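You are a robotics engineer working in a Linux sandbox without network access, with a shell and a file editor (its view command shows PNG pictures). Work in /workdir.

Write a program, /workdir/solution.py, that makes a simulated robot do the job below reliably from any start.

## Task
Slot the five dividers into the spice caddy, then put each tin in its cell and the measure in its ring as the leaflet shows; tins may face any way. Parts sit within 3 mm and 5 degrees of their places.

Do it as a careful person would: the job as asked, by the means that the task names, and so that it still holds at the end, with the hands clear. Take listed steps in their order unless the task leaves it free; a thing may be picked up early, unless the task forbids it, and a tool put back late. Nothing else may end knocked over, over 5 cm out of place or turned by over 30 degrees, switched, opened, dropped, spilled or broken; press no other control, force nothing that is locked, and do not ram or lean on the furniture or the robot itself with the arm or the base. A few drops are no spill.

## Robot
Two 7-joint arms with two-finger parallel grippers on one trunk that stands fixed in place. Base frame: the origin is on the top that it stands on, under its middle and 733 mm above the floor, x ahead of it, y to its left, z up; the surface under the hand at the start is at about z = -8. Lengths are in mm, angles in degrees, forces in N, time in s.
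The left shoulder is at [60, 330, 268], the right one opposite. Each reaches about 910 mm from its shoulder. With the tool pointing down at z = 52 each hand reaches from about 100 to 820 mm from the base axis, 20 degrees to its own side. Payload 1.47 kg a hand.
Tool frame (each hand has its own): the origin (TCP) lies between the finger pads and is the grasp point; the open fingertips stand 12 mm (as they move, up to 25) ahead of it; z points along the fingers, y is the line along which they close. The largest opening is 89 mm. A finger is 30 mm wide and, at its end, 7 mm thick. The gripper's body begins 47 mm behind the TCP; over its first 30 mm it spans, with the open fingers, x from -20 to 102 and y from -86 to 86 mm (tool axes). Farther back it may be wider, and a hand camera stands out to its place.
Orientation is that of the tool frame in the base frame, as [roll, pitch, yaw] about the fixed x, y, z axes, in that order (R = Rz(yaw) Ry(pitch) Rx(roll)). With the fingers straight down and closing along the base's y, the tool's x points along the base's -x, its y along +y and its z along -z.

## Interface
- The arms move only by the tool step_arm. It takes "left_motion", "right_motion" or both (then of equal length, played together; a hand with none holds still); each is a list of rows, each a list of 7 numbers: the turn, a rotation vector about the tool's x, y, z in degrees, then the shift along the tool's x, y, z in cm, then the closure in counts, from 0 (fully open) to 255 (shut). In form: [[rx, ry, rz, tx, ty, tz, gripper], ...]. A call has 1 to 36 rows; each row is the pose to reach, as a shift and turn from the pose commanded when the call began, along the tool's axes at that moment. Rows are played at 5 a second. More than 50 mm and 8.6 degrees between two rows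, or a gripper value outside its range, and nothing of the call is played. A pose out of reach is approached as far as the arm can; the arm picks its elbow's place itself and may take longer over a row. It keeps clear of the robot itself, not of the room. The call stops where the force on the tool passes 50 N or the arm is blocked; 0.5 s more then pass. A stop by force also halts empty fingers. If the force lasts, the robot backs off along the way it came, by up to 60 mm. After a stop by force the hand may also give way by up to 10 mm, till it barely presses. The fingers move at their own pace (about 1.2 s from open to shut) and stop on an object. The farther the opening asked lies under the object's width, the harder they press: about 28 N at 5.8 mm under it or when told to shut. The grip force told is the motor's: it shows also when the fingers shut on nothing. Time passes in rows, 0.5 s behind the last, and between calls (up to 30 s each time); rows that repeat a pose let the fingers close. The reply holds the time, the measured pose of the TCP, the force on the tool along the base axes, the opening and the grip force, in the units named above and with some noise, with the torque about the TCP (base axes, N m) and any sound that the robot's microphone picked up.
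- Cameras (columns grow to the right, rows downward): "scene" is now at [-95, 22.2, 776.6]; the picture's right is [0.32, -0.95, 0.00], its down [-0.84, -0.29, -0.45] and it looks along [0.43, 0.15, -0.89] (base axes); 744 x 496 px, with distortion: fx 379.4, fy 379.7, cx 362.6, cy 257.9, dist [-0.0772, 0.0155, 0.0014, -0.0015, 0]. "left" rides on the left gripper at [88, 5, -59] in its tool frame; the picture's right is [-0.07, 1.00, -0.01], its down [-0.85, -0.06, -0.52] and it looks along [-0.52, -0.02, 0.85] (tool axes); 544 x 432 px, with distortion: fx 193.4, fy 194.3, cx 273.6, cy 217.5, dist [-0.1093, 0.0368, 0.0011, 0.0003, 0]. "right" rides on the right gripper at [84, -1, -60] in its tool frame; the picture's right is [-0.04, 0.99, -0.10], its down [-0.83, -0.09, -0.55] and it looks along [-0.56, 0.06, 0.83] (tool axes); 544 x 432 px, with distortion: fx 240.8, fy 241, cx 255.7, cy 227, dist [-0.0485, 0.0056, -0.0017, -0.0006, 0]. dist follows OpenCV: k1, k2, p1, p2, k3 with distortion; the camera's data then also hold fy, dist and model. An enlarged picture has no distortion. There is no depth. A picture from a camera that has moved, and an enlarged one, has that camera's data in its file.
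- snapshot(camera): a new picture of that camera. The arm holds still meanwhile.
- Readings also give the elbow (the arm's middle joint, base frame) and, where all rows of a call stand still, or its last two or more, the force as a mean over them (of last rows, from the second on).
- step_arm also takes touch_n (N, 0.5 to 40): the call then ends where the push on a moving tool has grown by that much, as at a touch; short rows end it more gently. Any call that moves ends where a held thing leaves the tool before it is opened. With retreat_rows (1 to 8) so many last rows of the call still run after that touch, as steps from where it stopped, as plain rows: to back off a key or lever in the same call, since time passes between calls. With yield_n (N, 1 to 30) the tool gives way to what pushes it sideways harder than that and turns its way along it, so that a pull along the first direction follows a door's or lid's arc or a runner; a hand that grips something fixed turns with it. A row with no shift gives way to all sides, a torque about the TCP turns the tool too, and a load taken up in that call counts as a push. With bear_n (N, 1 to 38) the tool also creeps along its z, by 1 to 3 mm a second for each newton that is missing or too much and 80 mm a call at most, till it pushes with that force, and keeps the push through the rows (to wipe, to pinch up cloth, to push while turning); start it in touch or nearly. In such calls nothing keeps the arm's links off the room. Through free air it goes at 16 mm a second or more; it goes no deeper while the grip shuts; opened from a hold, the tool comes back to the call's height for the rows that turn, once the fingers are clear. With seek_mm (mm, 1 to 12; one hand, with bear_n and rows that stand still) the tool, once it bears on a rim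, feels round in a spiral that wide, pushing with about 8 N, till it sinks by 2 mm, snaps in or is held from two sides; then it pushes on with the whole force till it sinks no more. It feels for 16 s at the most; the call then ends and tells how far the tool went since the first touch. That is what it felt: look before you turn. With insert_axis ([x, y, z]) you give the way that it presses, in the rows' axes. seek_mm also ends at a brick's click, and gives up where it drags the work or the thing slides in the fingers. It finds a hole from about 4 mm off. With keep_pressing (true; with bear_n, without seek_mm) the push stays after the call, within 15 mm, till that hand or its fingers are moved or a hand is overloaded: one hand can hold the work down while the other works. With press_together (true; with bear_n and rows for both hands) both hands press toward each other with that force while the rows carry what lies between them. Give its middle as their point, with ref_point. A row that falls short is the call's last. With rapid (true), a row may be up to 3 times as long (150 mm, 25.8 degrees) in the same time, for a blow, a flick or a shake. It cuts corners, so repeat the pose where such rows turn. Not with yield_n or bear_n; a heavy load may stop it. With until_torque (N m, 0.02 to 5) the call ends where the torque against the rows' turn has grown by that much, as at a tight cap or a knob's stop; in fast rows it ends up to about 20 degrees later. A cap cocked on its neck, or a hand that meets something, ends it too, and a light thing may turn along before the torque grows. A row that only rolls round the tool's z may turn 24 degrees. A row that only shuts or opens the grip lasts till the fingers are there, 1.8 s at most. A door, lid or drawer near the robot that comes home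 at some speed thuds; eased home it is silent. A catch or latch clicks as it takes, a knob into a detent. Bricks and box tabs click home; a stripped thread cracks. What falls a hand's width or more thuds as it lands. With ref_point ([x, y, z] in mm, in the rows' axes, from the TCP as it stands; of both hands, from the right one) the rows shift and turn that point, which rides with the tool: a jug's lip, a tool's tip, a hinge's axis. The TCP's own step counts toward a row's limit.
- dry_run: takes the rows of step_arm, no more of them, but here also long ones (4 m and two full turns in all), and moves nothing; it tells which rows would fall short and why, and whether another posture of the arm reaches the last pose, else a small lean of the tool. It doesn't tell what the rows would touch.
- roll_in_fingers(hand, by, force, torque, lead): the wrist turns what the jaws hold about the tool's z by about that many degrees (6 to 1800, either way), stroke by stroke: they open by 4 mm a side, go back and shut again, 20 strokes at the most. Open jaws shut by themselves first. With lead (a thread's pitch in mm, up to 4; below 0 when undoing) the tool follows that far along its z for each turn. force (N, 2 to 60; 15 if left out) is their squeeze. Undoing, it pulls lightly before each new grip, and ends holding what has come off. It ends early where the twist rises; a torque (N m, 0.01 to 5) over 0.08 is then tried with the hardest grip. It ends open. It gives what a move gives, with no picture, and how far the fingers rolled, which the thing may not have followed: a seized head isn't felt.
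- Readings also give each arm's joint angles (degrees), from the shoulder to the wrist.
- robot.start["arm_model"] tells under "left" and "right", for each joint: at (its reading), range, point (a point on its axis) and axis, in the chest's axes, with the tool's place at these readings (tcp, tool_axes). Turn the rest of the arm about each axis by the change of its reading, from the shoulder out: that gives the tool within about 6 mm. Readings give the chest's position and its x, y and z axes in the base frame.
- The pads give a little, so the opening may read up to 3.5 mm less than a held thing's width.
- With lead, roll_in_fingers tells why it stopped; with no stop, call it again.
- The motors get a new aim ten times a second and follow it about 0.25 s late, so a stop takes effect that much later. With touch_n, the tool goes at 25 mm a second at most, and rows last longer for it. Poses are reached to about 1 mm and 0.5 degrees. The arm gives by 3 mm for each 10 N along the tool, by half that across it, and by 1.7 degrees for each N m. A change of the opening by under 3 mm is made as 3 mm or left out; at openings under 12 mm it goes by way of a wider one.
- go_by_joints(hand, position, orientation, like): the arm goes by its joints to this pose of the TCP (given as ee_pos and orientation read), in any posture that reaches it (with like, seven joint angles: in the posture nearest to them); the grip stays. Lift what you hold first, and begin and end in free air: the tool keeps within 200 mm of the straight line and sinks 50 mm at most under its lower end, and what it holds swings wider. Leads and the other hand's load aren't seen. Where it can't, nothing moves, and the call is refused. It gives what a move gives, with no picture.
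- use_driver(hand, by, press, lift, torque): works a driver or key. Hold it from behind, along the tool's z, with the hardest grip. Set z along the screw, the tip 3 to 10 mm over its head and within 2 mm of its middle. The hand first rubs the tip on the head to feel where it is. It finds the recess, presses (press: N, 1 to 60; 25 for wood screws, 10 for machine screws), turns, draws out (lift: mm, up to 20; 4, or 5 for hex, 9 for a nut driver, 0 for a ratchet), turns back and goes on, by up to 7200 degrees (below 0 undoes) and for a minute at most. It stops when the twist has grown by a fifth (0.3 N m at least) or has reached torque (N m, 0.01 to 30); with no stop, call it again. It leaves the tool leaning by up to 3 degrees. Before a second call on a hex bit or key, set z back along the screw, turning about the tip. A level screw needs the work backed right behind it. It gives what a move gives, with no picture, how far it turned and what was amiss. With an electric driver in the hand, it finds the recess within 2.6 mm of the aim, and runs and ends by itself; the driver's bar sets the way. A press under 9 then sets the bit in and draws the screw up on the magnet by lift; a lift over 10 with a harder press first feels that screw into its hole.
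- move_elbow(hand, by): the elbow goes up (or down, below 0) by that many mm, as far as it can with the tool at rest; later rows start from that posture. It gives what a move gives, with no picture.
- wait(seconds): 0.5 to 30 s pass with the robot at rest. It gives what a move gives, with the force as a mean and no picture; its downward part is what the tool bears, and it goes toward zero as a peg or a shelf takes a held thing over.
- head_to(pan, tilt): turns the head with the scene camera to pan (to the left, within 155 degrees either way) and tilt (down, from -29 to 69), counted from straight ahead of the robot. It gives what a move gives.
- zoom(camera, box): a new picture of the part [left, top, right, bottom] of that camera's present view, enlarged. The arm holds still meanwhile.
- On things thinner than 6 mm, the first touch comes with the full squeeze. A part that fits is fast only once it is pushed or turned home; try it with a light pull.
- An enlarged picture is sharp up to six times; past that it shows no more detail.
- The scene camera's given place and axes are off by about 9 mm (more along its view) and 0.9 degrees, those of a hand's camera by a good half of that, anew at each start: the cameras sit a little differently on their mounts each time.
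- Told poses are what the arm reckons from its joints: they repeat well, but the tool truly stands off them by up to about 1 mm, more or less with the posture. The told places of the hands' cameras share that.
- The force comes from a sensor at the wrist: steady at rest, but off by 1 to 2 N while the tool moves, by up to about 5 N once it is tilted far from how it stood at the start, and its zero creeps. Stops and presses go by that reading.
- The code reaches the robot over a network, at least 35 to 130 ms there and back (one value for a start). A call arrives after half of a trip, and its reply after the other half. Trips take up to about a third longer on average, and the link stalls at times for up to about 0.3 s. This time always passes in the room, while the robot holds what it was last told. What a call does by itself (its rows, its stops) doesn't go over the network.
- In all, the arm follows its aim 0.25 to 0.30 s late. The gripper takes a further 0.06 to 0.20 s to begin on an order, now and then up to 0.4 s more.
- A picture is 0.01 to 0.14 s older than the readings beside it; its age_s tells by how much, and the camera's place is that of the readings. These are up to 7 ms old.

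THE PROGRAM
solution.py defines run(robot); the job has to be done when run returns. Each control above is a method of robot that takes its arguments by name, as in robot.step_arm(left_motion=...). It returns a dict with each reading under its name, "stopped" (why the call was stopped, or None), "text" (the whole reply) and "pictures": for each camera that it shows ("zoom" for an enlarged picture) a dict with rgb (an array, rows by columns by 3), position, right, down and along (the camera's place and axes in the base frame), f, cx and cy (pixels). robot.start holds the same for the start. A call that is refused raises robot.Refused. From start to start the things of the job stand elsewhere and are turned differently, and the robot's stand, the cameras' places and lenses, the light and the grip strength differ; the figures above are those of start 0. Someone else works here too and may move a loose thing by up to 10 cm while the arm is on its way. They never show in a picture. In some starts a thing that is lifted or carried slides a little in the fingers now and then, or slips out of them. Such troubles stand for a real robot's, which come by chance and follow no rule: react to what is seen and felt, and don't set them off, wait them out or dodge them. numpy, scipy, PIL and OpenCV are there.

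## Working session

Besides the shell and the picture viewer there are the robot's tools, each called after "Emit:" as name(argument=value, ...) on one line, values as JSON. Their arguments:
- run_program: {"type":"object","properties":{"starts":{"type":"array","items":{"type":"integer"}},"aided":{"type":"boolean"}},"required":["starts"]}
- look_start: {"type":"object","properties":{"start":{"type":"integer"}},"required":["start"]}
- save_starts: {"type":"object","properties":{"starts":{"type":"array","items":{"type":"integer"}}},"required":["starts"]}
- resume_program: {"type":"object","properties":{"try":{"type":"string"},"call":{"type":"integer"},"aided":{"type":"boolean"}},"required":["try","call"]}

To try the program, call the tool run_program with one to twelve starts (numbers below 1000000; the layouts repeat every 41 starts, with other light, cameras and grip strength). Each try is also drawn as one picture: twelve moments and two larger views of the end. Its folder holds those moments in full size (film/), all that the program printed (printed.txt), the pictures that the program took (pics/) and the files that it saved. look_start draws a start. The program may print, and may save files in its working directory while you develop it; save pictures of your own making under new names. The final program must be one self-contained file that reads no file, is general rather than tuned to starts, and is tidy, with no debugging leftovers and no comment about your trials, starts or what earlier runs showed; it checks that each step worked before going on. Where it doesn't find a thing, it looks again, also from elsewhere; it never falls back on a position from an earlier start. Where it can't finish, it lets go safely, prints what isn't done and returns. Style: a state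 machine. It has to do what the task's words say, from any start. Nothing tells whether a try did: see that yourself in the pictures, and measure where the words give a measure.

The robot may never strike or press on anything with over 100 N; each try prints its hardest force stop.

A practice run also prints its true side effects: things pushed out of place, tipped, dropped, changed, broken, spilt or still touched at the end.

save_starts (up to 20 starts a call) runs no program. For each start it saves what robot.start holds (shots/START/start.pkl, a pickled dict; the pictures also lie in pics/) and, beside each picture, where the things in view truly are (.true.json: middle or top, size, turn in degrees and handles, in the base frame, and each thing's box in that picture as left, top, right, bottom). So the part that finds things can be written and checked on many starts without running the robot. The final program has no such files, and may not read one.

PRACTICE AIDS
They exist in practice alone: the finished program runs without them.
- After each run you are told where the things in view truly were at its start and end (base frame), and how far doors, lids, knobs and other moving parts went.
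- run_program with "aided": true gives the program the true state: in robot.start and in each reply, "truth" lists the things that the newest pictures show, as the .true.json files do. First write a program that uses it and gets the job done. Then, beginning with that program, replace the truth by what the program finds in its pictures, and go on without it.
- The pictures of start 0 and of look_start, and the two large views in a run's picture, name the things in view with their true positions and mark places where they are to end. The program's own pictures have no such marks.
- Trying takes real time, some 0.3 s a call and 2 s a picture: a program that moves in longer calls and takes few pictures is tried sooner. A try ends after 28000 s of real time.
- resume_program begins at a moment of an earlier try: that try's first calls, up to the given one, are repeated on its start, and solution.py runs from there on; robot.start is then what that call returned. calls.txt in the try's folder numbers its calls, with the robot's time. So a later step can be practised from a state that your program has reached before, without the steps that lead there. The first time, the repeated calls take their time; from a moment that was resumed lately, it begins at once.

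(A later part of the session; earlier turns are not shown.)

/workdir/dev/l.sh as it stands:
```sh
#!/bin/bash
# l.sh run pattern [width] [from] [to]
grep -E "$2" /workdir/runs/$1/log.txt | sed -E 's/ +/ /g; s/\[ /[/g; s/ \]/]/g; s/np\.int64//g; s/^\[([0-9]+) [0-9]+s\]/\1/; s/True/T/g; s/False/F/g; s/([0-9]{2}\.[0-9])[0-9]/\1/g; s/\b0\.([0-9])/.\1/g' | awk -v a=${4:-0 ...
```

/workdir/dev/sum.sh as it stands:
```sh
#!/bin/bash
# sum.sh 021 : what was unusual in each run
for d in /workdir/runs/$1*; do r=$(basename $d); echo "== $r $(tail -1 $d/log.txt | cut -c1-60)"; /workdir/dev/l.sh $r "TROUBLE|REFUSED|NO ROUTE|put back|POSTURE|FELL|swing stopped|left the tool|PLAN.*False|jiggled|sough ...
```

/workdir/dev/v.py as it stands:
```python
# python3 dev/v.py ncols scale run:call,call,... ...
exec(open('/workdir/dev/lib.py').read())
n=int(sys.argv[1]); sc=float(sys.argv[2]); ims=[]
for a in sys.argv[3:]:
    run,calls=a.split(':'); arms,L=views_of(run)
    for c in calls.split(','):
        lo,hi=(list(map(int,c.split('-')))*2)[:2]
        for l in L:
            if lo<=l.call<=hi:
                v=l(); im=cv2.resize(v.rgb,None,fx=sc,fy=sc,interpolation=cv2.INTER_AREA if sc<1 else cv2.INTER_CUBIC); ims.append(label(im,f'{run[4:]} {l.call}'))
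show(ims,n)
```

Emit:
run_program(starts=[19,21,23,24,25,26])

```text
start 19: the program ran to its end; ended at 1187 s after 837 calls; force stops 0; side effects: none; picture: runs/026_start19/film.png
truly, at the start (base frame, mm): bamboo spice caddy middle [581.0, -5.0, -164.0], turned 164.0 degrees; long caddy divider middle [503.0, -388.0, -165.0], turned -13.0 degrees; long caddy divider middle [529.0, -366.0, -165.0], turned -11.0 degrees; short caddy divider middle [524.0, -296.0, -165.0], turned 177.0 degrees; short caddy divider middle [534.0, -250.0, -165.0], turned -13.0 degrees; short caddy divider middle [544.0, -205.0, -165.0], turned -13.0 degrees; caraway tin middle [520.0, 400.0, -150.0], turned -52.0 degrees; cayenne tin middle [827.0, 368.0, -154.0], turned 70.0 degrees; cinnamon tin middle [483.0, 254.0, -150.0], turned -141.0 degrees; fennel tin middle [564.0, 250.0, -150.0], turned -91.0 degrees; garlic tin middle [730.0, 264.0, -150.0], turned -41.0 degrees; juniper tin middle [681.0, 298.0, -150.0], turned 99.0 degrees; nigella tin middle [520.0, 335.0, -150.0], turned 46.0 degrees; oregano tin middle [605.0, 341.0, -150.0], turned -42.0 degrees; paprika tin middle [584.0, 445.0, -150.0], turned 168.0 degrees; poppy tin middle [669.0, 404.0, -150.0], turned -115.0 degrees
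truly, at the end (base frame, mm): bamboo spice caddy middle [581.0, -4.0, -164.0], turned 164.0 degrees; long caddy divider middle [592.0, -40.0, -158.0], turned -16.0 degrees; long caddy divider middle [609.0, 20.0, -158.0], turned -16.0 degrees; short caddy divider middle [661.0, -27.0, -158.0], turned -106.0 degrees; short caddy divider middle [601.0, -10.0, -158.0], turned 74.0 degrees; short caddy divider middle [540.0, 8.0, -158.0], turned 74.0 degrees; caraway tin middle [674.0, -97.0, -144.0], turned -143.0 degrees; cayenne tin middle [614.0, -80.0, -144.0], turned 31.0 degrees; cinnamon tin middle [554.0, -62.0, -144.0], turned 166.0 degrees; fennel tin middle [493.0, -44.0, -144.0], turned -121.0 degrees; garlic tin middle [691.0, -38.0, -144.0], turned -50.0 degrees; juniper tin middle [631.0, -19.0, -144.0], turned 40.0 degrees; nigella tin middle [571.0, -1.0, -144.0], turned -15.0 degrees; oregano tin middle [511.0, 16.0, -144.0], turned -103.0 degrees; paprika tin middle [709.0, 23.0, -144.0], turned 84.0 degrees; poppy tin middle [648.0, 41.0, -144.0], turned 176.0 degrees
The caddy is complete.

start 21: the program ran to its end; ended at 1139 s after 820 calls; force stops 0; side effects: none; picture: runs/026_start21/film.png
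truly, at the start (base frame, mm): bamboo spice caddy middle [579.0, -19.0, -164.0], turned -158.0 degrees; long caddy divider middle [523.0, -428.0, -165.0], turned 3.0 degrees; long caddy divider middle [505.0, -381.0, -165.0], turned -10.0 degrees; short caddy divider middle [518.0, -340.0, -165.0], turned 169.0 degrees; short caddy divider middle [515.0, -296.0, -165.0], turned -7.0 degrees; short caddy divider middle [513.0, -252.0, -165.0], turned 3.0 degrees; caraway tin middle [560.0, 249.0, -151.0], turned 135.0 degrees; cayenne tin middle [424.0, 421.0, -151.0], turned -66.0 degrees; cinnamon tin middle [451.0, 242.0, -151.0], turned -26.0 degrees; fennel tin middle [681.0, 335.0, -151.0], turned 119.0 degrees; garlic tin middle [618.0, 411.0, -151.0], turned -133.0 degrees; juniper tin middle [666.0, 239.0, -151.0], turned -170.0 degrees; nigella tin middle [834.0, 382.0, -155.0], turned 62.0 degrees; oregano tin middle [519.0, 442.0, -151.0], turned 153.0 degrees; paprika tin middle [598.0, 339.0, -151.0], turned -128.0 degrees; poppy tin middle [519.0, 327.0, -151.0], turned 138.0 degrees
truly, at the end (base frame, mm): bamboo spice caddy middle [580.0, -18.0, -164.0], turned -158.0 degrees; long caddy divider middle [608.0, -38.0, -159.0], turned 22.0 degrees; long caddy divider middle [586.0, 17.0, -159.0], turned 22.0 degrees; short caddy divider middle [597.0, -11.0, -159.0], turned -68.0 degrees; short caddy divider middle [543.0, -32.0, -159.0], turned 112.0 degrees; short caddy divider middle [652.0, 12.0, -159.0], turned 112.0 degrees; caraway tin middle [703.0, -33.0, -146.0], turned 120.0 degrees; cayenne tin middle [647.0, -54.0, -146.0], turned -96.0 degrees; cinnamon tin middle [593.0, -77.0, -146.0], turned -19.0 degrees; fennel tin middle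 [538.0, -99.0, -146.0], turned 111.0 degrees; garlic tin middle [681.0, 22.0, -146.0], turned 171.0 degrees; juniper tin middle [625.0, 1.0, -146.0], turned 175.0 degrees; nigella tin middle [571.0, -22.0, -146.0], turned 32.0 degrees; oregano tin middle [516.0, -44.0, -146.0], turned 115.0 degrees; paprika tin middle [658.0, 77.0, -146.0], turned -166.0 degrees; poppy tin middle [603.0, 55.0, -146.0], turned 115.0 degrees
The caddy is complete.

start 23: the program ran to its end; ended at 1314 s after 948 calls; force stops 0; side effects: none; picture: runs/026_start23/film.png
truly, at the start (base frame, mm): bamboo spice caddy middle [588.0, -79.0, -164.0], turned 111.0 degrees; long caddy divider middle [648.0, -491.0, -165.0], turned 7.0 degrees; long caddy divider middle [643.0, -447.0, -165.0], turned 7.0 degrees; short caddy divider middle [611.0, -399.0, -165.0], turned -11.0 degrees; short caddy divider middle [639.0, -340.0, -165.0], turned 5.0 degrees; short caddy divider middle [626.0, -315.0, -165.0], turned 7.0 degrees; caraway tin middle [451.0, 330.0, -151.0], turned 30.0 degrees; cayenne tin middle [698.0, 406.0, -155.0], turned 142.0 degrees; cinnamon tin middle [387.0, 321.0, -151.0], turned -175.0 degrees; fennel tin middle [746.0, 284.0, -155.0], turned 21.0 degrees; garlic tin middle [478.0, 212.0, -151.0], turned -53.0 degrees; juniper tin middle [414.0, 221.0, -151.0], turned 11.0 degrees; nigella tin middle [571.0, 178.0, -151.0], turned 157.0 degrees; oregano tin middle [487.0, 156.0, -151.0], turned -27.0 degrees; paprika tin middle [745.0, 205.0, -155.0], turned 8.0 degrees; poppy tin middle [526.0, 347.0, -151.0], turned -140.0 degrees
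truly, at the end (base frame, mm): bamboo spice caddy middle [643.0, -73.0, -164.0], turned 103.0 degrees; long caddy divider middle [618.0, -98.0, -159.0], turned 103.0 degrees; long caddy divider middle [676.0, -85.0, -159.0], turned 103.0 degrees; short caddy divider middle [635.0, -34.0, -159.0], turned 13.0 degrees; short caddy divider middle [647.0, -92.0, -159.0], turned 13.0 degrees; short caddy divider middle [660.0, -150.0, -159.0], turned 13.0 degrees; caraway tin middle [610.0, -193.0, -145.0], turned -17.0 degrees; cayenne tin middle [597.0, -134.0, -145.0], turned 87.0 degrees; cinnamon tin middle [583.0, -76.0, -145.0], turned 145.0 degrees; fennel tin middle [570.0, -18.0, -145.0], turned -27.0 degrees; garlic tin middle [668.0, -179.0, -145.0], turned -168.0 degrees; juniper tin middle [654.0, -121.0, -145.0], turned 2.0 degrees; nigella tin middle [642.0, -63.0, -145.0], turned 140.0 degrees; oregano tin middle [628.0, -6.0, -145.0], turned -37.0 degrees; paprika tin middle [725.0, -165.0, -145.0], turned -40.0 degrees; poppy tin middle [712.0, -109.0, -145.0], turned -165.0 degrees
The caddy is complete.

start 24: the program ran to its end; ended at 1159 s after 860 calls; force stops 0; side effects: none; picture: runs/026_start24/film.png
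truly, at the start (base frame, mm): bamboo spice caddy middle [574.0, -93.0, -158.0], turned -180.0 degrees; long caddy divider middle [589.0, -534.0, -159.0], turned 15.0 degrees; long caddy divider middle [603.0, -500.0, -159.0], turned 13.0 degrees; short caddy divider middle [609.0, -457.0, -159.0], turned 2.0 degrees; short caddy divider middle [571.0, -419.0, -159.0], turned 13.0 degrees; short caddy divider middle [574.0, -374.0, -159.0], turned -3.0 degrees; caraway tin middle [487.0, 157.0, -145.0], turned -95.0 degrees; cayenne tin middle [571.0, 163.0, -145.0], turned 97.0 degrees; cinnamon tin middle [556.0, 297.0, -145.0], turned 177.0 degrees; fennel tin middle [602.0, 236.0, -145.0], turned -30.0 degrees; garlic tin middle [396.0, 181.0, -145.0], turned -157.0 degrees; juniper tin middle [621.0, 334.0, -145.0], turned 153.0 degrees; nigella tin middle [394.0, 290.0, -145.0], turned 142.0 degrees; oregano tin middle [489.0, 281.0, -145.0], turned 30.0 degrees; paprika tin middle [813.0, 220.0, -149.0], turned -132.0 degrees; poppy tin middle [489.0, 212.0, -145.0], turned 119.0 degrees
truly, at the end (base frame, mm): bamboo spice caddy middle [649.0, -155.0, -158.0], turned 175.0 degrees; long caddy divider middle [670.0, -128.0, -153.0], turned -5.0 degrees; long caddy divider middle [666.0, -185.0, -153.0], turned -5.0 degrees; short caddy divider middle [667.0, -157.0, -153.0], turned 85.0 degrees; short caddy divider middle [611.0, -152.0, -153.0], turned 85.0 degrees; short caddy divider middle [726.0, -161.0, -153.0], turned 85.0 degrees; caraway tin middle [750.0, -221.0, -140.0], turned -144.0 degrees; cayenne tin middle [692.0, -216.0, -140.0], turned 63.0 degrees; cinnamon tin middle [636.0, -212.0, -140.0], turned 135.0 degrees; fennel tin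 middle [578.0, -208.0, -140.0], turned -57.0 degrees; garlic tin middle [754.0, -163.0, -140.0], turned 154.0 degrees; juniper tin middle [697.0, -159.0, -140.0], turned 99.0 degrees; nigella tin middle [639.0, -154.0, -140.0], turned 122.0 degrees; oregano tin middle [582.0, -150.0, -140.0], turned 18.0 degrees; paprika tin middle [759.0, -107.0, -140.0], turned -174.0 degrees; poppy tin middle [702.0, -101.0, -140.0], turned 17.0 degrees
The caddy is complete.

start 25: the program ran to its end; ended at 469 s after 287 calls; force stops 1, the hardest at 50 N; side effects: none; picture: runs/026_start25/film.png
truly, at the start (base frame, mm): bamboo spice caddy middle [562.0, -143.0, -159.0], turned -6.0 degrees; long caddy divider middle [495.0, -531.0, -160.0], turned -15.0 degrees; long caddy divider middle [506.0, -489.0, -160.0], turned -15.0 degrees; short caddy divider middle [518.0, -447.0, -160.0], turned -15.0 degrees; short caddy divider middle [529.0, -405.0, -160.0], turned -15.0 degrees; short caddy divider middle [540.0, -363.0, -160.0], turned -15.0 degrees; caraway tin middle [568.0, 110.0, -146.0], turned -124.0 degrees; cayenne tin middle [646.0, 258.0, -146.0], turned 139.0 degrees; cinnamon tin middle [440.0, 110.0, -146.0], turned -3.0 degrees; fennel tin middle [444.0, 300.0, -146.0], turned -26.0 degrees; garlic tin middle [644.0, 85.0, -146.0], turned -97.0 degrees; juniper tin middle [449.0, 183.0, -146.0], turned 57.0 degrees; nigella tin middle [782.0, 304.0, -150.0], turned -148.0 degrees; oregano tin middle [509.0, 110.0, -146.0], turned 155.0 degrees; paprika tin middle [762.0, 162.0, -150.0], turned 24.0 degrees; poppy tin middle [574.0, 269.0, -146.0], turned 172.0 degrees
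truly, at the end (base frame, mm): bamboo spice caddy middle [562.0, -143.0, -159.0], turned -6.0 degrees; long caddy divider middle [547.0, -112.0, -154.0], turned -6.0 degrees; long caddy divider middle [516.0, -468.0, -166.0], turned -15.0 degrees; short caddy divider middle [517.0, -447.0, -160.0], turned -15.0 degrees; short caddy divider middle [529.0, -405.0, -160.0], turned -15.0 degrees; short caddy divider middle [540.0, -363.0, -160.0], turned -15.0 degrees; caraway tin middle [568.0, 110.0, -146.0], turned -124.0 degrees; cayenne tin middle [646.0, 258.0, -146.0], turned 139.0 degrees; cinnamon tin middle [440.0, 110.0, -146.0], turned -3.0 degrees; fennel tin middle [444.0, 300.0, -146.0], turned -26.0 degrees; garlic tin middle [644.0, 85.0, -146.0], turned -97.0 degrees; juniper tin middle [449.0, 183.0, -146.0], turned 57.0 degrees; nigella tin middle [782.0, 304.0, -150.0], turned -148.0 degrees; oregano tin middle [509.0, 110.0, -146.0], turned 155.0 degrees; paprika tin middle [762.0, 162.0, -150.0], turned 24.0 degrees; poppy tin middle [574.0, 269.0, -146.0], turned 172.0 degrees
Giving up: no part can be brought to the place of long divider 2.
Not done: long divider 2, short divider 1, short divider 2, short divider 3, tin 1 of row 1, tin 2 of row 1, t

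start 26: the program ran to its end; ended at 1072 s after 767 calls; force stops 0; side effects: none; picture: runs/026_start26/film.png
truly, at the start (base frame, mm): bamboo spice caddy middle [356.0, 38.0, 12.0], turned 158.0 degrees; long caddy divider middle [454.0, 446.0, 11.0], turned 157.0 degrees; long caddy divider middle [432.0, 414.0, 11.0], turned 160.0 degrees; short caddy divider middle [425.0, 370.0, 11.0], turned 171.0 degrees; short caddy divider middle [418.0, 327.0, 11.0], turned 171.0 degrees; short caddy divider middle [410.0, 261.0, 11.0], turned 171.0 degrees; caraway tin middle [258.0, -188.0, 25.0], turned -119.0 degrees; cayenne tin middle [180.0, -371.0, 25.0], turned -151.0 degrees; cinnamon tin middle [392.0, -333.0, 25.0], turned 8.0 degrees; fennel tin middle [29.0, -161.0, 21.0], turned -147.0 degrees; garlic tin middle [351.0, -293.0, 25.0], turned -33.0 degrees; juniper tin middle [388.0, -390.0, 25.0], turned -36.0 degrees; nigella tin middle [443.0, -245.0, 25.0], turned 0.0 degrees; oregano tin middle [249.0, -372.0, 25.0], turned 60.0 degrees; paprika tin middle [98.0, -161.0, 21.0], turned 14.0 degrees; poppy tin middle [357.0, -198.0, 25.0], turned 104.0 degrees
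truly, at the end (base frame, mm): bamboo spice caddy middle [356.0, 37.0, 12.0], turned 158.0 degrees; long caddy divider middle [385.0, 57.0, 17.0], turned 158.0 degrees; long caddy divider middle [363.0, 3.0, 17.0], turned 158.0 degrees; short caddy divider middle [320.0, 51.0, 17.0], turned 68.0 degrees; short caddy divider middle [373.0, 31.0, 17.0], turned 68.0 degrees; short caddy divider middle [428.0, 8.0, 17.0], turned 68.0 degrees; caraway tin middle [434.0, -57.0, 31.0], turned -96.0 degrees; cayenne tin middle [378.0, -34.0, 31.0], turned -8.0 degrees; cinnamon tin middle [325.0, -13.0, 31.0], turned 76.0 degrees; fennel tin middle [270.0, 10.0, 31.0], turned 161.0 degrees; garlic tin middle [455.0, -3.0, 31.0], turned -7.0 degrees; juniper tin middle [401.0, 20.0, 31.0], turned 84.0 degrees; nigella tin middle [347.0, 41.0, 31.0], turned -37.0 degrees; oregano tin middle [292.0, 63.0, 31.0], turned -172.0 degrees; paprika tin middle [477.0, 51.0, 31.0], turned 29.0 degrees; poppy tin middle [423.0, 74.0, 31.0], turned 104.0 degrees
The caddy is complete.
```

```bash
cd /workdir; dev/sum.sh 026 140 20; dev/l.sh 026_start25 "." 170 100 200
```

```text
== 026_start19 [837 1187s] real 1605.2 cpu 126.42
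244 dip jiggled T [-1.8 .2 .2] [0. -.03 .02]
252 TROUBLE the short divider did not go down into its place
263 put back [1.32 .29 -1.05 .1 .41 0.] T
717 stopped right stopped in row 4 (right hand): the held thing left the tool; the commanded pose is now the measured one [652.1 -296.7 -94.
717 TROUBLE the right arm did not get where it was sent
796 POSTURE [37.8 27.8 -5.6 145.5 -7.5 -13.4 10.2] [35.2 27.6 -.16 145.4 6.74 -13.0 -2.16]
== 026_start21 [820 1139s] real 1539.46 cpu 104.29
664 TROUBLE the fingers missed the measure
811 POSTURE [46.6 31.2 -3.8 137.8 15.7 -8.7 -2.9] [46.8 31.5 -1.1 136.4 31.8 -8.72 -17.0]
815 POSTURE [47. 30.9 -3.8 138.7 15.9 -9.2 -2.7] [46.7 31.0 -.96 137.7 29.9 -9.36 -15.1]
== 026_start23 [948 1314s] real 1713.82 cpu 103.35
47 TROUBLE the caddy could not be measured
121 TROUBLE the caddy could not be measured
328 dip jiggled T [-1.5 .4 -.2] [-.01 -.01 .05]
337 TROUBLE the long divider did not go down into its place
350 put back [1.42 -.14 -.24 .13 .26 .2] T
725 PLAN tin spot left 12.5 F [745.5 204.3 -119.3 -7.5 0. -0.] [478.2 211.5 -117.1 -15. 0. -0.]
== 026_start24 [860 1159s] real 1489.41 cpu 117.35
77 TROUBLE the caddy could not be measured
561 TROUBLE the tin is not to be seen in its place
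== 026_start25 [287 469s] real 570.72 cpu 122.47
162 stopped right stopped in row 3 (right hand): the held thing left the tool; the commanded pose is now the measured one [506. -488.5 -54.1
162 TROUBLE the right arm did not get where it was sent
215 TROUBLE no part can be brought to the place of long divider 2
230 TROUBLE no part can be brought to the place of long divider 2
244 TROUBLE no part can be brought to the place of long divider 2
258 TROUBLE no part can be brought to the place of long divider 2
272 TROUBLE no part can be brought to the place of long divider 2
286 TROUBLE no part can be brought to the place of long divider 2
== 026_start26 [766 1072s] real 1274.16 cpu 88.08
56 POSTURE [-17.7 3.8 11.8 91.1 9.3 87.7 -62.7] [-6.82 3.53 .05 91.2 10.1 87.8 -63.3]
207 POSTURE [10.9 -1.4 29.5 138.5 1.3 42.7 17.1] [40.4 -1.29 -0. 138.4 -0. 42.8 18.3]
210 POSTURE [10.6 .6 29.3 136.2 -.2 43.2 17.7] [39.9 .72 -0. 136.0 -0. 43.2 17.8]
276 POSTURE [23.8 1.8 18.4 134.9 -.7 43.3 -69.3] [42.0 1.74 -0. 134.8 -0. 43.4 -69.9]
376 POSTURE [31.2 -2.2 12.4 129. -8.4 56.3 -64.4] [43.8 -1.92 -0. 128.6 -9.17 56.5 -63.7]
446 TROUBLE the tin is not where it was
691 REFUSED go_by_joints it found no way there; nothing moved
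691 NO ROUTE [202.0 294.4 140.3 7.5 -36. -0.] [358.7 83.8 141.3 150.4 20. 0.]
110 found measure [656.7 -356.4 -154.4] .0 .93 T
110 found long divider [495.1 -530.8 -160.2] .16 .77 T
110 found long divider [506.5 -488.8 -160.1] .14 .94 T
110 found short divider [529.1 -405.0 -159.6] .05 .82 T
110 found short divider [540.6 -362.8 -160.3] .11 .95 T
110 found short divider [517.8 -446.7 -159.8] .04 .94 T
110 scanned [519.3 -480.2 -177.4] 3 [2, 3, 12, 1]
110 identify 195
115 lid [443.4 300.1 -146.2] [66.0 139.2 123.3]
118 lid [449.7 182.7 -146.2] [98.0 69.9 125.0]
121 lid [440.5 109.2 -146.1] [118.6 83.9 66.0]
124 lid [509.1 109.5 -146.3] [74.6 117.6 53.2]
127 lid [503.4 209.5 -145.9] [234.5 186.7 56.8]
130 lid [574.2 268.8 -146.0] [125.2 126.4 121.4]
133 lid [646.4 258.7 -145.7] [237.3 127.3 57.3]
136 lid [651.1 152.2 -145.8] [235.8 152.7 178.5]
139 lid [567.8 109.7 -146.4] [48.3 89.4 130.5]
142 lid [645.0 85.0 -145.8] [230.2 227.4 206.6]
145 lid [762.1 163.0 -148.4] [171.0 49.1 58.2]
148 lid [782.0 304.6 -148.5] [64.3 62.8 59.9]
148 choose 
148 PLAN long divider long divider 1 right 1.81 T [506.4 -488.8 -139.0 -14.8 .14 -0.] [546.1 -112.1 -133.1 -5.56 0. -0.]
148 approach 
153 route 18 [[481.0, -479.0, -42.0, -17.0, 13.0, -.0], [506.0, -489.0, -64.0, -15.0, .0, -.0]]
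157 close [.81 .02 .08] .13 1.0
157 grasp 
160 grip 5.6 5.8 [.58 -.14 -.15 .03 .07 0.] [-.1 0. 0.]
162 stopped right stopped in row 3 (right hand): the held thing left the tool; the commanded pose is now the measured one [506. -488.5 -54.1 -14.8 .2 -0.] [0. .1 .2]
162 TROUBLE the right arm did not get where it was sent
162 recover 
167 caddy [.03 .2 -.76] -.11 1.0 ((53), (77))
167 search 195
177 found long divider [516.3 -467.9 -166.9] 75.4 .93 T
177 found long divider [516.3 -467.9 -166.9] 75.4 .93 T
177 found long divider [516.3 -467.9 -166.9] 75.4 .94 T
177 scanned [506. -488.5 -178.1] 3 [1, 3, 12, 1]
183 second look long divider [515.6 -468.4 -166.0] 69.8 .99 T
183 identify 195
183 choose 
183 PLAN long divider long divider 1 right .81 T [495.1 -530.5 -138.7 -15.0 .05 -0.] [546.3 -111.9 -133.8 -5.67 0. -0.]
183 approach 
187 route 18 [[470.0, -518.0, -42.0, -20.0, 13.0, -.0], [495.0, -530.0, -65.0, -15.0, .0, -.0]]
191 close [1.03 .31 -.19] .32 1.0
191 grasp 
194 grip 5.6 5.8 [-.09 .12 .03 .13 -.12 -0.] [0. -.2 .4]
196 carry 
199 caddy [-.72 -.39 -0.] -.0 1.0 ((22), (79))
200 slot_in 
```

View /workdir/runs/026_start25/film.png

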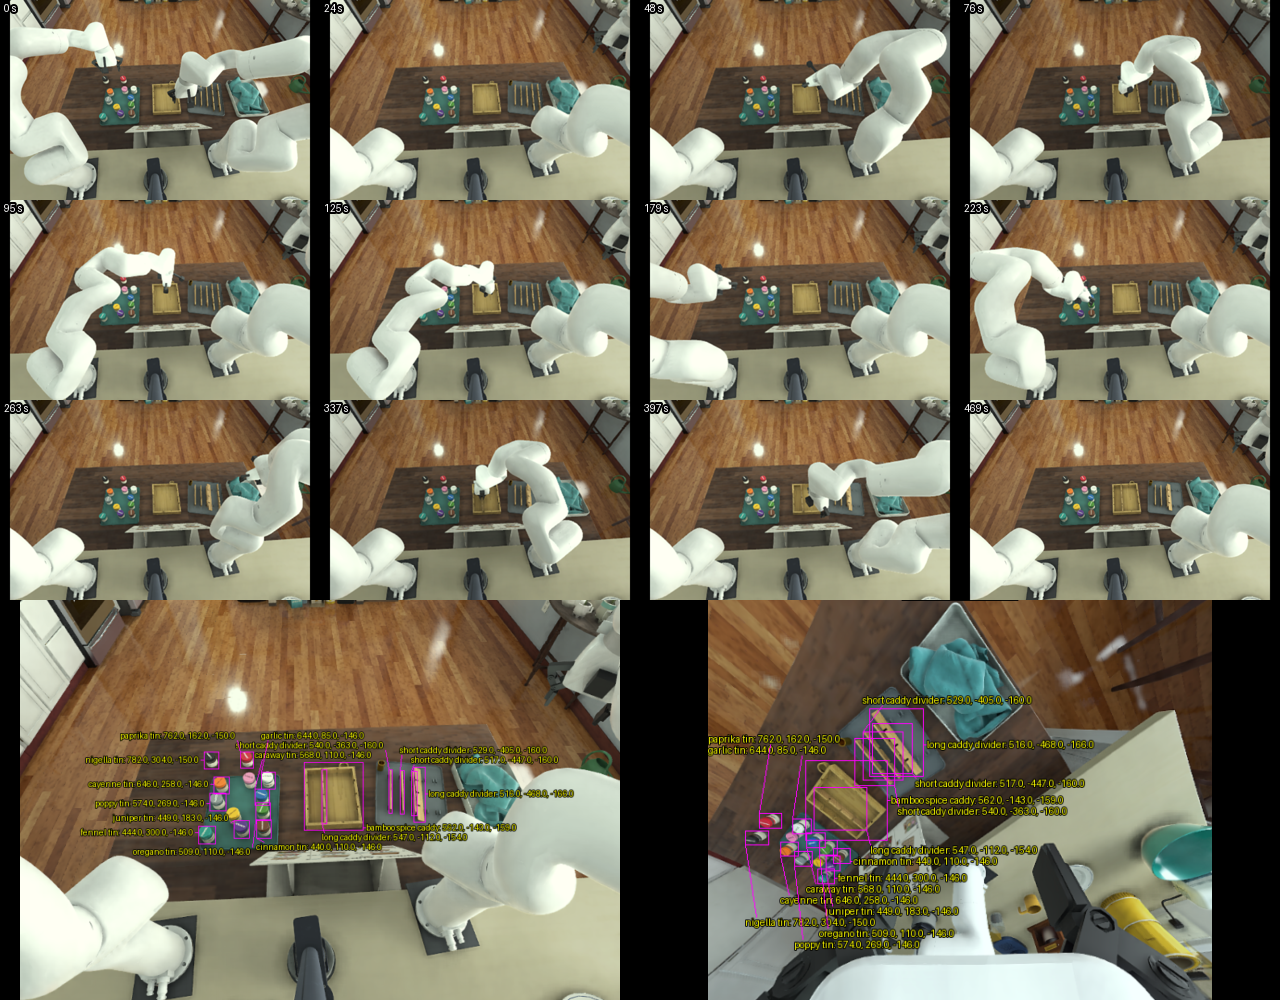

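```bash
cd /workdir && dev/l.sh 026_start25 "." 190 200 232; grep -n -i "force" runs/026_start25/calls.txt | head; python3 dev/v.py 2 1.0 026_start25:178-183
```

```text
200 slot_in 
203 dip T [0. -.1 .2] [-.01 0. -.01]
204 slide .5 T [-.9 -.1 .4] [.01 -.04 -.02]
205 set_down 
205 work .0 T 20.7 [-1.1 -.1 -.4] [-.03 .02 0.]
206 work .0 T 13.0 [-.3 -.1 0.] [0. .02 -0.]
207 work .0 T 5.54 [0. -0. .1] [-0. -.01 0.]
208 stopped right stopped in row 7 (right hand): the force on the tool changed by as much as was asked; the commanded pose now lies on the row's line, as far along as t [546. -111.7 -133.2 -
208 work .0 F .64 [-.8 .3 -.8] [.03 .11 0.]
208 down [.43 .53 .64 -.13 0. 0.]
209 press 
213 stopped right stopped in row 7 (right hand): the force on the tool passed its limit at 50 N (the readings are from after the stop); the commanded pose is now the me [546.6 -111.5 -116.6 
213 pressed .66 [-.2 .2 .3]
215 identify 195
215 choose 
215 TROUBLE no part can be brought to the place of long divider 2
215 recover 
220 caddy [.48 .18 .2] -.02 1.0 ((53), (77))
220 search 195
230 scanned [546.6 -111.8 -177.9] 3 [1, 3, 12, 1]
230 identify 195
230 choose 
230 TROUBLE no part can be brought to the place of long divider 2
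230 recover 
```

View /tmp/m.png

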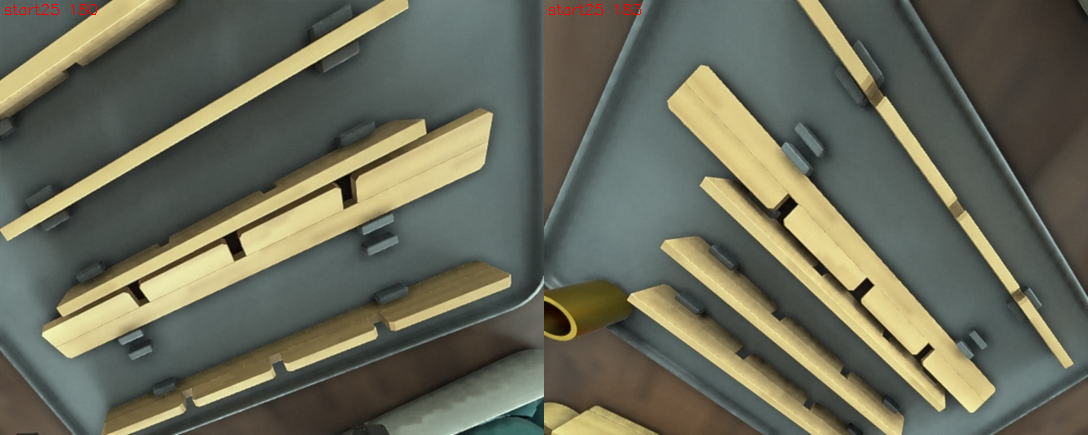

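```bash
cd /workdir && echo 23; dev/l.sh 026_start23 "." 170 0 190 | grep -v "route\|found" | head -40; echo 24;  dev/l.sh 026_start24 "." 170 0 140 | grep -v "route\|found" | head -30; dev/l.sh 026_start24 "." 170 540 590 | grep -v route
```

```text
23
0 stand_ready 
4 find_work 
23 caddy [593.5 -85.4 -100.6] 110.7 .86 .61
23 leaflet (.6543604135513306, 100, 180)
23 calibrate 140
47 rough right 8 [593.0 -88.7 -97.1] 109.8 89.5 .32 [11.1 3.9 -7.57 .36 -1.78 .08]
47 TROUBLE the caddy could not be measured
47 find_work 
67 caddy [591.5 -79.7 -146.8] 110.8 1.07 .47
67 leaflet (.7034861445426941, 102, 175)
67 calibrate 145
88 rough right 7 [594.6 -97.9 -146.0] 110.8 98.7 1.0 [.88 4.85 -2.09 -.51 .21 -.13]
88 ring 149.6
88 ring -10.9
93 stopped right stopped in row 6 (right hand): the force on the tool changed by as much as was asked; the commanded pose now lies on the row's line, as far along as t [5
93 floor [595.5 -97.6 -149.2 23.3 0. -0.] .35 [-.2 .1 .4]
94 calibrated right 7 [594.6 -98.0 -145.7] 110.8 98.7 1.0 [.95 5.14 -2.36 -.47 .2 -.13]
94 tint [.62 .62 .67]
121 rough left 8 [613.8 -101.3 -145.6] 102.8 98.8 .46 [4.86 -.96 -7.05 .51 -.26 -.52]
121 TROUBLE the caddy could not be measured
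121 find_work 
141 caddy [649.0 -91.9 -148.6] 102.8 1.0 .53
141 leaflet (.6933996677398682, 102, 240)
141 calibrate 145
165 rough right 8 [647.9 -93.4 -145.8] 102.6 98.6 1.0 [.58 5.49 -2.15 -.4 .28 .05]
165 ring 172.8
165 ring -20.7
170 stopped right stopped in row 7 (right hand): the force on the tool changed by as much as was asked; the commanded pose now lies on the row's line, as far along as t [
170 floor [648.1 -93.5 -148.9 21.8 -0. .3] .4 [-.5 -.4 .6]
171 calibrated right 8 [647.8 -93.4 -145.4] 102.5 98.6 1.0 [.65 5.6 -2.53 -.39 .27 .08]
171 tint [.62 .62 .65]
24
0 stand_ready 
4 find_work 
23 caddy [597.6 -88.7 -154.9] .3 1.0 .45
23 leaflet (.7943735122680664, 98, 210)
23 calibrate 140
44 rough right 7 [592.7 -93.2 -140.1] .21 96.3 .95 [-3.5 1.5 4.71 -.01 -.16 -.09]
44 ring -10.4
44 ring 105.9
49 stopped right stopped in row 7 (right hand): the force on the tool changed by as much as was asked; the commanded pose now lies on the row's line, as far along as t [5
49 floor [592.6 -93.4 -142.2 23.8 .1 0.] .77 [.2 0. .3]
50 calibrated right 7 [592.7 -93.3 -139.4] -179.8 96.1 .96 [-3.77 2.38 4.47 .13 -.1 -.02]
50 tint [1.01 1.02 .99]
77 rough left 8 [592.1 -107.6 -160.9] 175.5 98.5 .07 [-6.7 -.81 15.3 1.45 .78 -.43]
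77 TROUBLE the caddy could not be measured
77 find_work 
97 caddy [671.7 -152.4 -152.0] 175.5 .98 .4
97 leaflet (.7926461100578308, 98, 275)
97 calibrate 145
121 rough right 8 [667.7 -157.1 -140.2] 175.5 95.8 1.0 [-3.47 1.94 5.91 .1 -.17 -.08]
121 ring 117.6
121 ring -14.3
126 stopped right stopped in row 6 (right hand): the force on the tool changed by as much as was asked; the commanded pose now lies on the row's line, as far along as t [
126 floor [667.9 -157.1 -142.2 15.9 .1 .1] .72 [-.2 -.2 0.]
127 calibrated right 8 [667.7 -157.1 -139.5] 175.4 95.7 1.0 [-3.4 2.22 5.38 .11 -.18 -.06]
127 tint [.99 1. .98]
541 grip 42.4 42.6 [.74 -.37 .22 -0. .1 0.] [.1 .5 1.2]
543 carry 
547 in hand [.23 -.38 -1.53] [-0. 8.74 -0.] .85 42.4 [-.1 .4 .3]
549 caddy [-.52 -.33 .47] .03 1.0 ((48), (64))
550 lower 
553 set_down 
554 ease 1.48 [-.1 -.1 -.1]
555 ease .88 [.8 -0. -1.5]
555 down [.38 .17 .88 -.01 -.04 -.1]
556 check 
560 caddy [.26 .01 -.03] -.03 1.0 ((46), (75))
561 CHECK tin 2 of row 2 [2.62 -1.95 -.01] .0 .42 [.67 -.03 0.]
561 TROUBLE the tin is not to be seen in its place
561 recover 
566 caddy [-.28 -.12 .16] -.02 1.0 ((59), (80))
566 search 197
578 found tin [702.7 -164.1 -139.8] .0 .98 T
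578 found tin [492.9 193.9 -123.0] 11.1 .56 F
578 scanned [664.2 -109.6 -175.6] 3 [0, 0, 7, 1]
578 identify 197
581 lid [702.7 -164.1 -139.8] [85.1 56.1 117.9]
581 choose 
581 PLAN tin tin 2 of row 2 right 4.86 T [702.7 -164.1 -106.2 37.5 0. -0.] [697.3 -158.9 -105.6 40.4 0. -0.]
581 approach 
585 close [-.63 -.72 -.12] .0 .9
585 grasp 
588 grip 42.0 42.6 [.01 -.22 .28 .1 .2 .1] [-.2 .1 .6]
590 carry 
```

```bash
cd /workdir && echo 21; dev/l.sh 026_start21 "." 170 650 700 | grep -v "route"; echo 19;  dev/l.sh 026_start19 "." 150 225 295 | grep -v "route\|stopped"; echo 23;  dev/l.sh 026_start23 "." 150 310 385 | grep -v "route\|stopped"
```

```text
21
652 caddy [.5 -.25 -.06] .0 1.0 ((33), (45))
653 CHECK tin 4 of row 3 [.14 -.63 .07] .0 1.0 [.99 -.05 0.]
653 identify 191
653 choose 
653 PLAN measure measure right 4.91 T [726.7 -220.5 -132.4 7.5 0. -0.] [439.8 -11.0 -122.3 21.8 0. -0.]
653 approach 
660 close [-.48 -.49 .86] .0 1.0
660 grasp 
663 grip .0 27.5 [-.15 -.15 -.59 .2 .1 -.1] [0. .3 .3]
664 TROUBLE the fingers missed the measure
664 recover 
669 caddy [-.26 -1. .33] .13 1.0 ((46), (73))
669 search 191
679 found measure [684.3 -147.1 -162.1] .0 .95 T
679 scanned [726.1 -221.2 -182.0] 3 [0, 0, 0, 1]
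679 identify 191
679 choose 
679 PLAN measure measure right 4.89 T [684.3 -147.1 -131.6 82.5 0. -0.] [439.6 -10.4 -122.0 21.9 0. -0.]
679 approach 
683 close [-.21 -.2 .75] .0 1.0
683 grasp 
686 grip 27.5 27.5 [.08 .01 -.29 -.1 .1 .2] [.3 .1 .4]
688 carry 
691 in hand [-.12 .01 .09] [-0. .53 -0.] 1.0 27.5 [-.6 -.1 0.]
693 caddy [.37 .21 -.44] -.03 .99 ((31), (36))
694 lower 
697 set_down 
697 work .0 T 2.78 [-0. -.2 -.4] [-.04 -.01 -0.]
698 stopped right stopped in row 6 (right hand): the force on the tool changed by as much as was asked; the commanded pose now lies on the row's line, as far along as t [
698 work .0 F 1.08 [.1 0. -.9] [-.02 -.01 -0.]
698 down [.36 .27 1.08 .23 -.03 .2]
699 check 
19
231 close [.94 .45 -.27] .09 1.0
231 grasp 
234 grip 6.3 6.27 [.22 .19 -.55 .2 -.09 .1] [-.1 1.9 .2]
236 carry 
239 caddy [-.02 -.09 .4] -.0 1.0 ((49), (28))
240 slot_in 
243 dip T [-3.4 -1.1 -3.6] [.09 .29 -.13]
244 dip jiggled T [-1.8 .2 .2] [0. -.03 .02]
245 slide .5 T [-7.8 -1.3 -1.9] [.08 -.02 -.14]
246 set_down 
246 work .0 T 26.1 [-5.1 -1.8 -3.9] [.09 -.5 -.02]
248 work 1.8 T 24.2 [2.1 .2 -2.6] [.07 -.08 .02]
251 work 3.6 T 22.7 [.7 -0. -1.9] [.05 -.15 -.05]
252 work 5.4 F 21.3 [.5 -.1 -.6] [.03 -.02 -.05]
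252 TROUBLE the short divider did not go down into its place
252 recover 
257 caddy [.23 -.4 -.31] .12 1.0 ((54), (55))
257 put_back 
260 work .0 T 17.5 [0. .3 0.] [.04 -0. -.01]
261 work .0 T 10.5 [.3 .2 -.3] [.04 -.05 0.]
262 work .0 T 2.25 [.2 .2 -.6] [.03 .04 0.]
263 work .0 F -1.05 [0. .1 -.3] [.01 .02 0.]
263 put back [1.32 .29 -1.05 .1 .41 0.] T
265 identify 184
265 choose 
265 PLAN short divider short divider 1 right .95 T [523.6 -297.4 -141.9 -2.9 .09 -0.] [661.5 -28.6 -135.4 73.5 0. -0.]
265 approach 
274 close [-1.18 .57 .11] .2 1.0
274 grasp 
277 grip 6.3 6.27 [.03 .24 .03 -.04 -.2 .1] [-.1 .3 .2]
279 carry 
282 caddy [.31 -0. .1] -.02 1.0 ((49), (28))
283 slot_in 
286 dip T [-0. -.8 -.1] [-0. -.02 -.06]
287 slide .5 T [0. -.9 -.4] [-.06 .03 -.04]
288 slide 2 T [-2.2 -.1 -.7] [0. .01 -.01]
289 set_down 
289 work .0 T 23.6 [-3.5 -.5 -1.1] [0. -.05 -.05]
291 work .0 T 15.3 [.4 -0. -.2] [0. -.05 -0.]
292 work .0 T 6.97 [.3 -.1 -.4] [.01 -.03 -.01]
293 work .0 T -.03 [0. -.2 -1.1] [.01 .04 -.02]
294 work .0 F -.13 [.2 -.2 -1.] [-0. -.07 -0.]
294 down [.18 .86 -.13 .05 -.1 -.1]
295 press 
23
315 close [.08 .53 -.36] .14 1.0
315 grasp 
318 grip 5.9 5.92 [-.28 .26 .16 .03 .16 -0.] [.3 .1 .1]
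320 carry 
323 caddy [-.09 -.06 -.51] -.02 1.0 ((9), (75))
324 slot_in 
327 dip T [-2.7 -1.2 -2.9] [.02 .23 -.13]
328 dip jiggled T [-1.5 .4 -.2] [-.01 -.01 .05]
329 slide .5 T [-6. -.6 -1.7] [.02 -.02 -.06]
330 set_down 
330 work .0 T 24.4 [-5. -2.1 -5.4] [.05 -.37 -.05]
332 work 1.8 T 20.9 [2. -1.1 -2.1] [.01 -.15 .13]
335 work 3.6 T 18.3 [1.3 -2.1 -2.5] [.01 -.13 .02]
337 work 5.4 F 17.2 [-.1 -.1 -.5] [-.01 -.01 -.01]
337 TROUBLE the long divider did not go down into its place
337 recover 
342 caddy [.94 .97 .62] -.03 1.0 ((64), (61))
342 put_back 
345 work .0 T 17.7 [-.1 .1 -.1] [.01 .01 0.]
346 work .0 T 9.86 [-.1 -0. -.1] [-.01 .02 -0.]
347 work .0 T 2.76 [-.2 -.2 -2.5] [-.04 .37 0.]
348 work 1.8 T 1.16 [-.3 .5 -1.7] [-.01 .25 .06]
349 work .0 T -.44 [-.5 -.3 -3.4] [-.01 .29 -.02]
350 work .0 F -.24 [-.5 -.2 -1.7] [-.01 .22 -.02]
350 put back [1.42 -.14 -.24 .13 .26 .2] T
352 identify 191
352 choose 
352 PLAN long divider long divider 1 right 1.3 T [647.9 -491.4 -144.0 7.17 .14 0.] [618.1 -98.9 -136.8 102.5 0. -0.]
352 approach 
360 close [.4 -.17 .31] .17 1.0
360 grasp 
363 grip 5.9 5.92 [.22 .48 .05 .01 .03 .2] [-.2 0. 1.2]
365 carry 
368 caddy [-.12 .44 -.7] -.07 1.0 ((8), (74))
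369 slot_in 
372 dip T [-0. .1 0.] [.02 0. -0.]
373 slide .5 T [-0. .2 .2] [.03 .01 -0.]
374 slide 2 T [-.1 .3 .1] [.06 0. .01]
375 slide 3.5 T [-2.2 .6 -.2] [.03 -0. .04]
376 set_down 
376 work .0 T 22.1 [-3.1 .3 .2] [.01 -.09 .01]
378 work .0 T 13.7 [-.7 .4 .4] [.05 .02 -.01]
379 work .0 T 5.71 [-.3 .1 .3] [.02 .01 -0.]
380 work .0 T -.39 [-1.1 -1.7 -3.3] [.04 .15 -.06]
382 work .0 F -.39 [-.4 .5 .1] [.05 .01 .01]
382 down [.43 1.83 -.39 .11 .1 0.]
383 press 
```

```bash
cd /workdir && python3 dev/v.py 3 0.9 026_start19:239,253,282 026_start23:323,338,368
```

```text
(no output)
```

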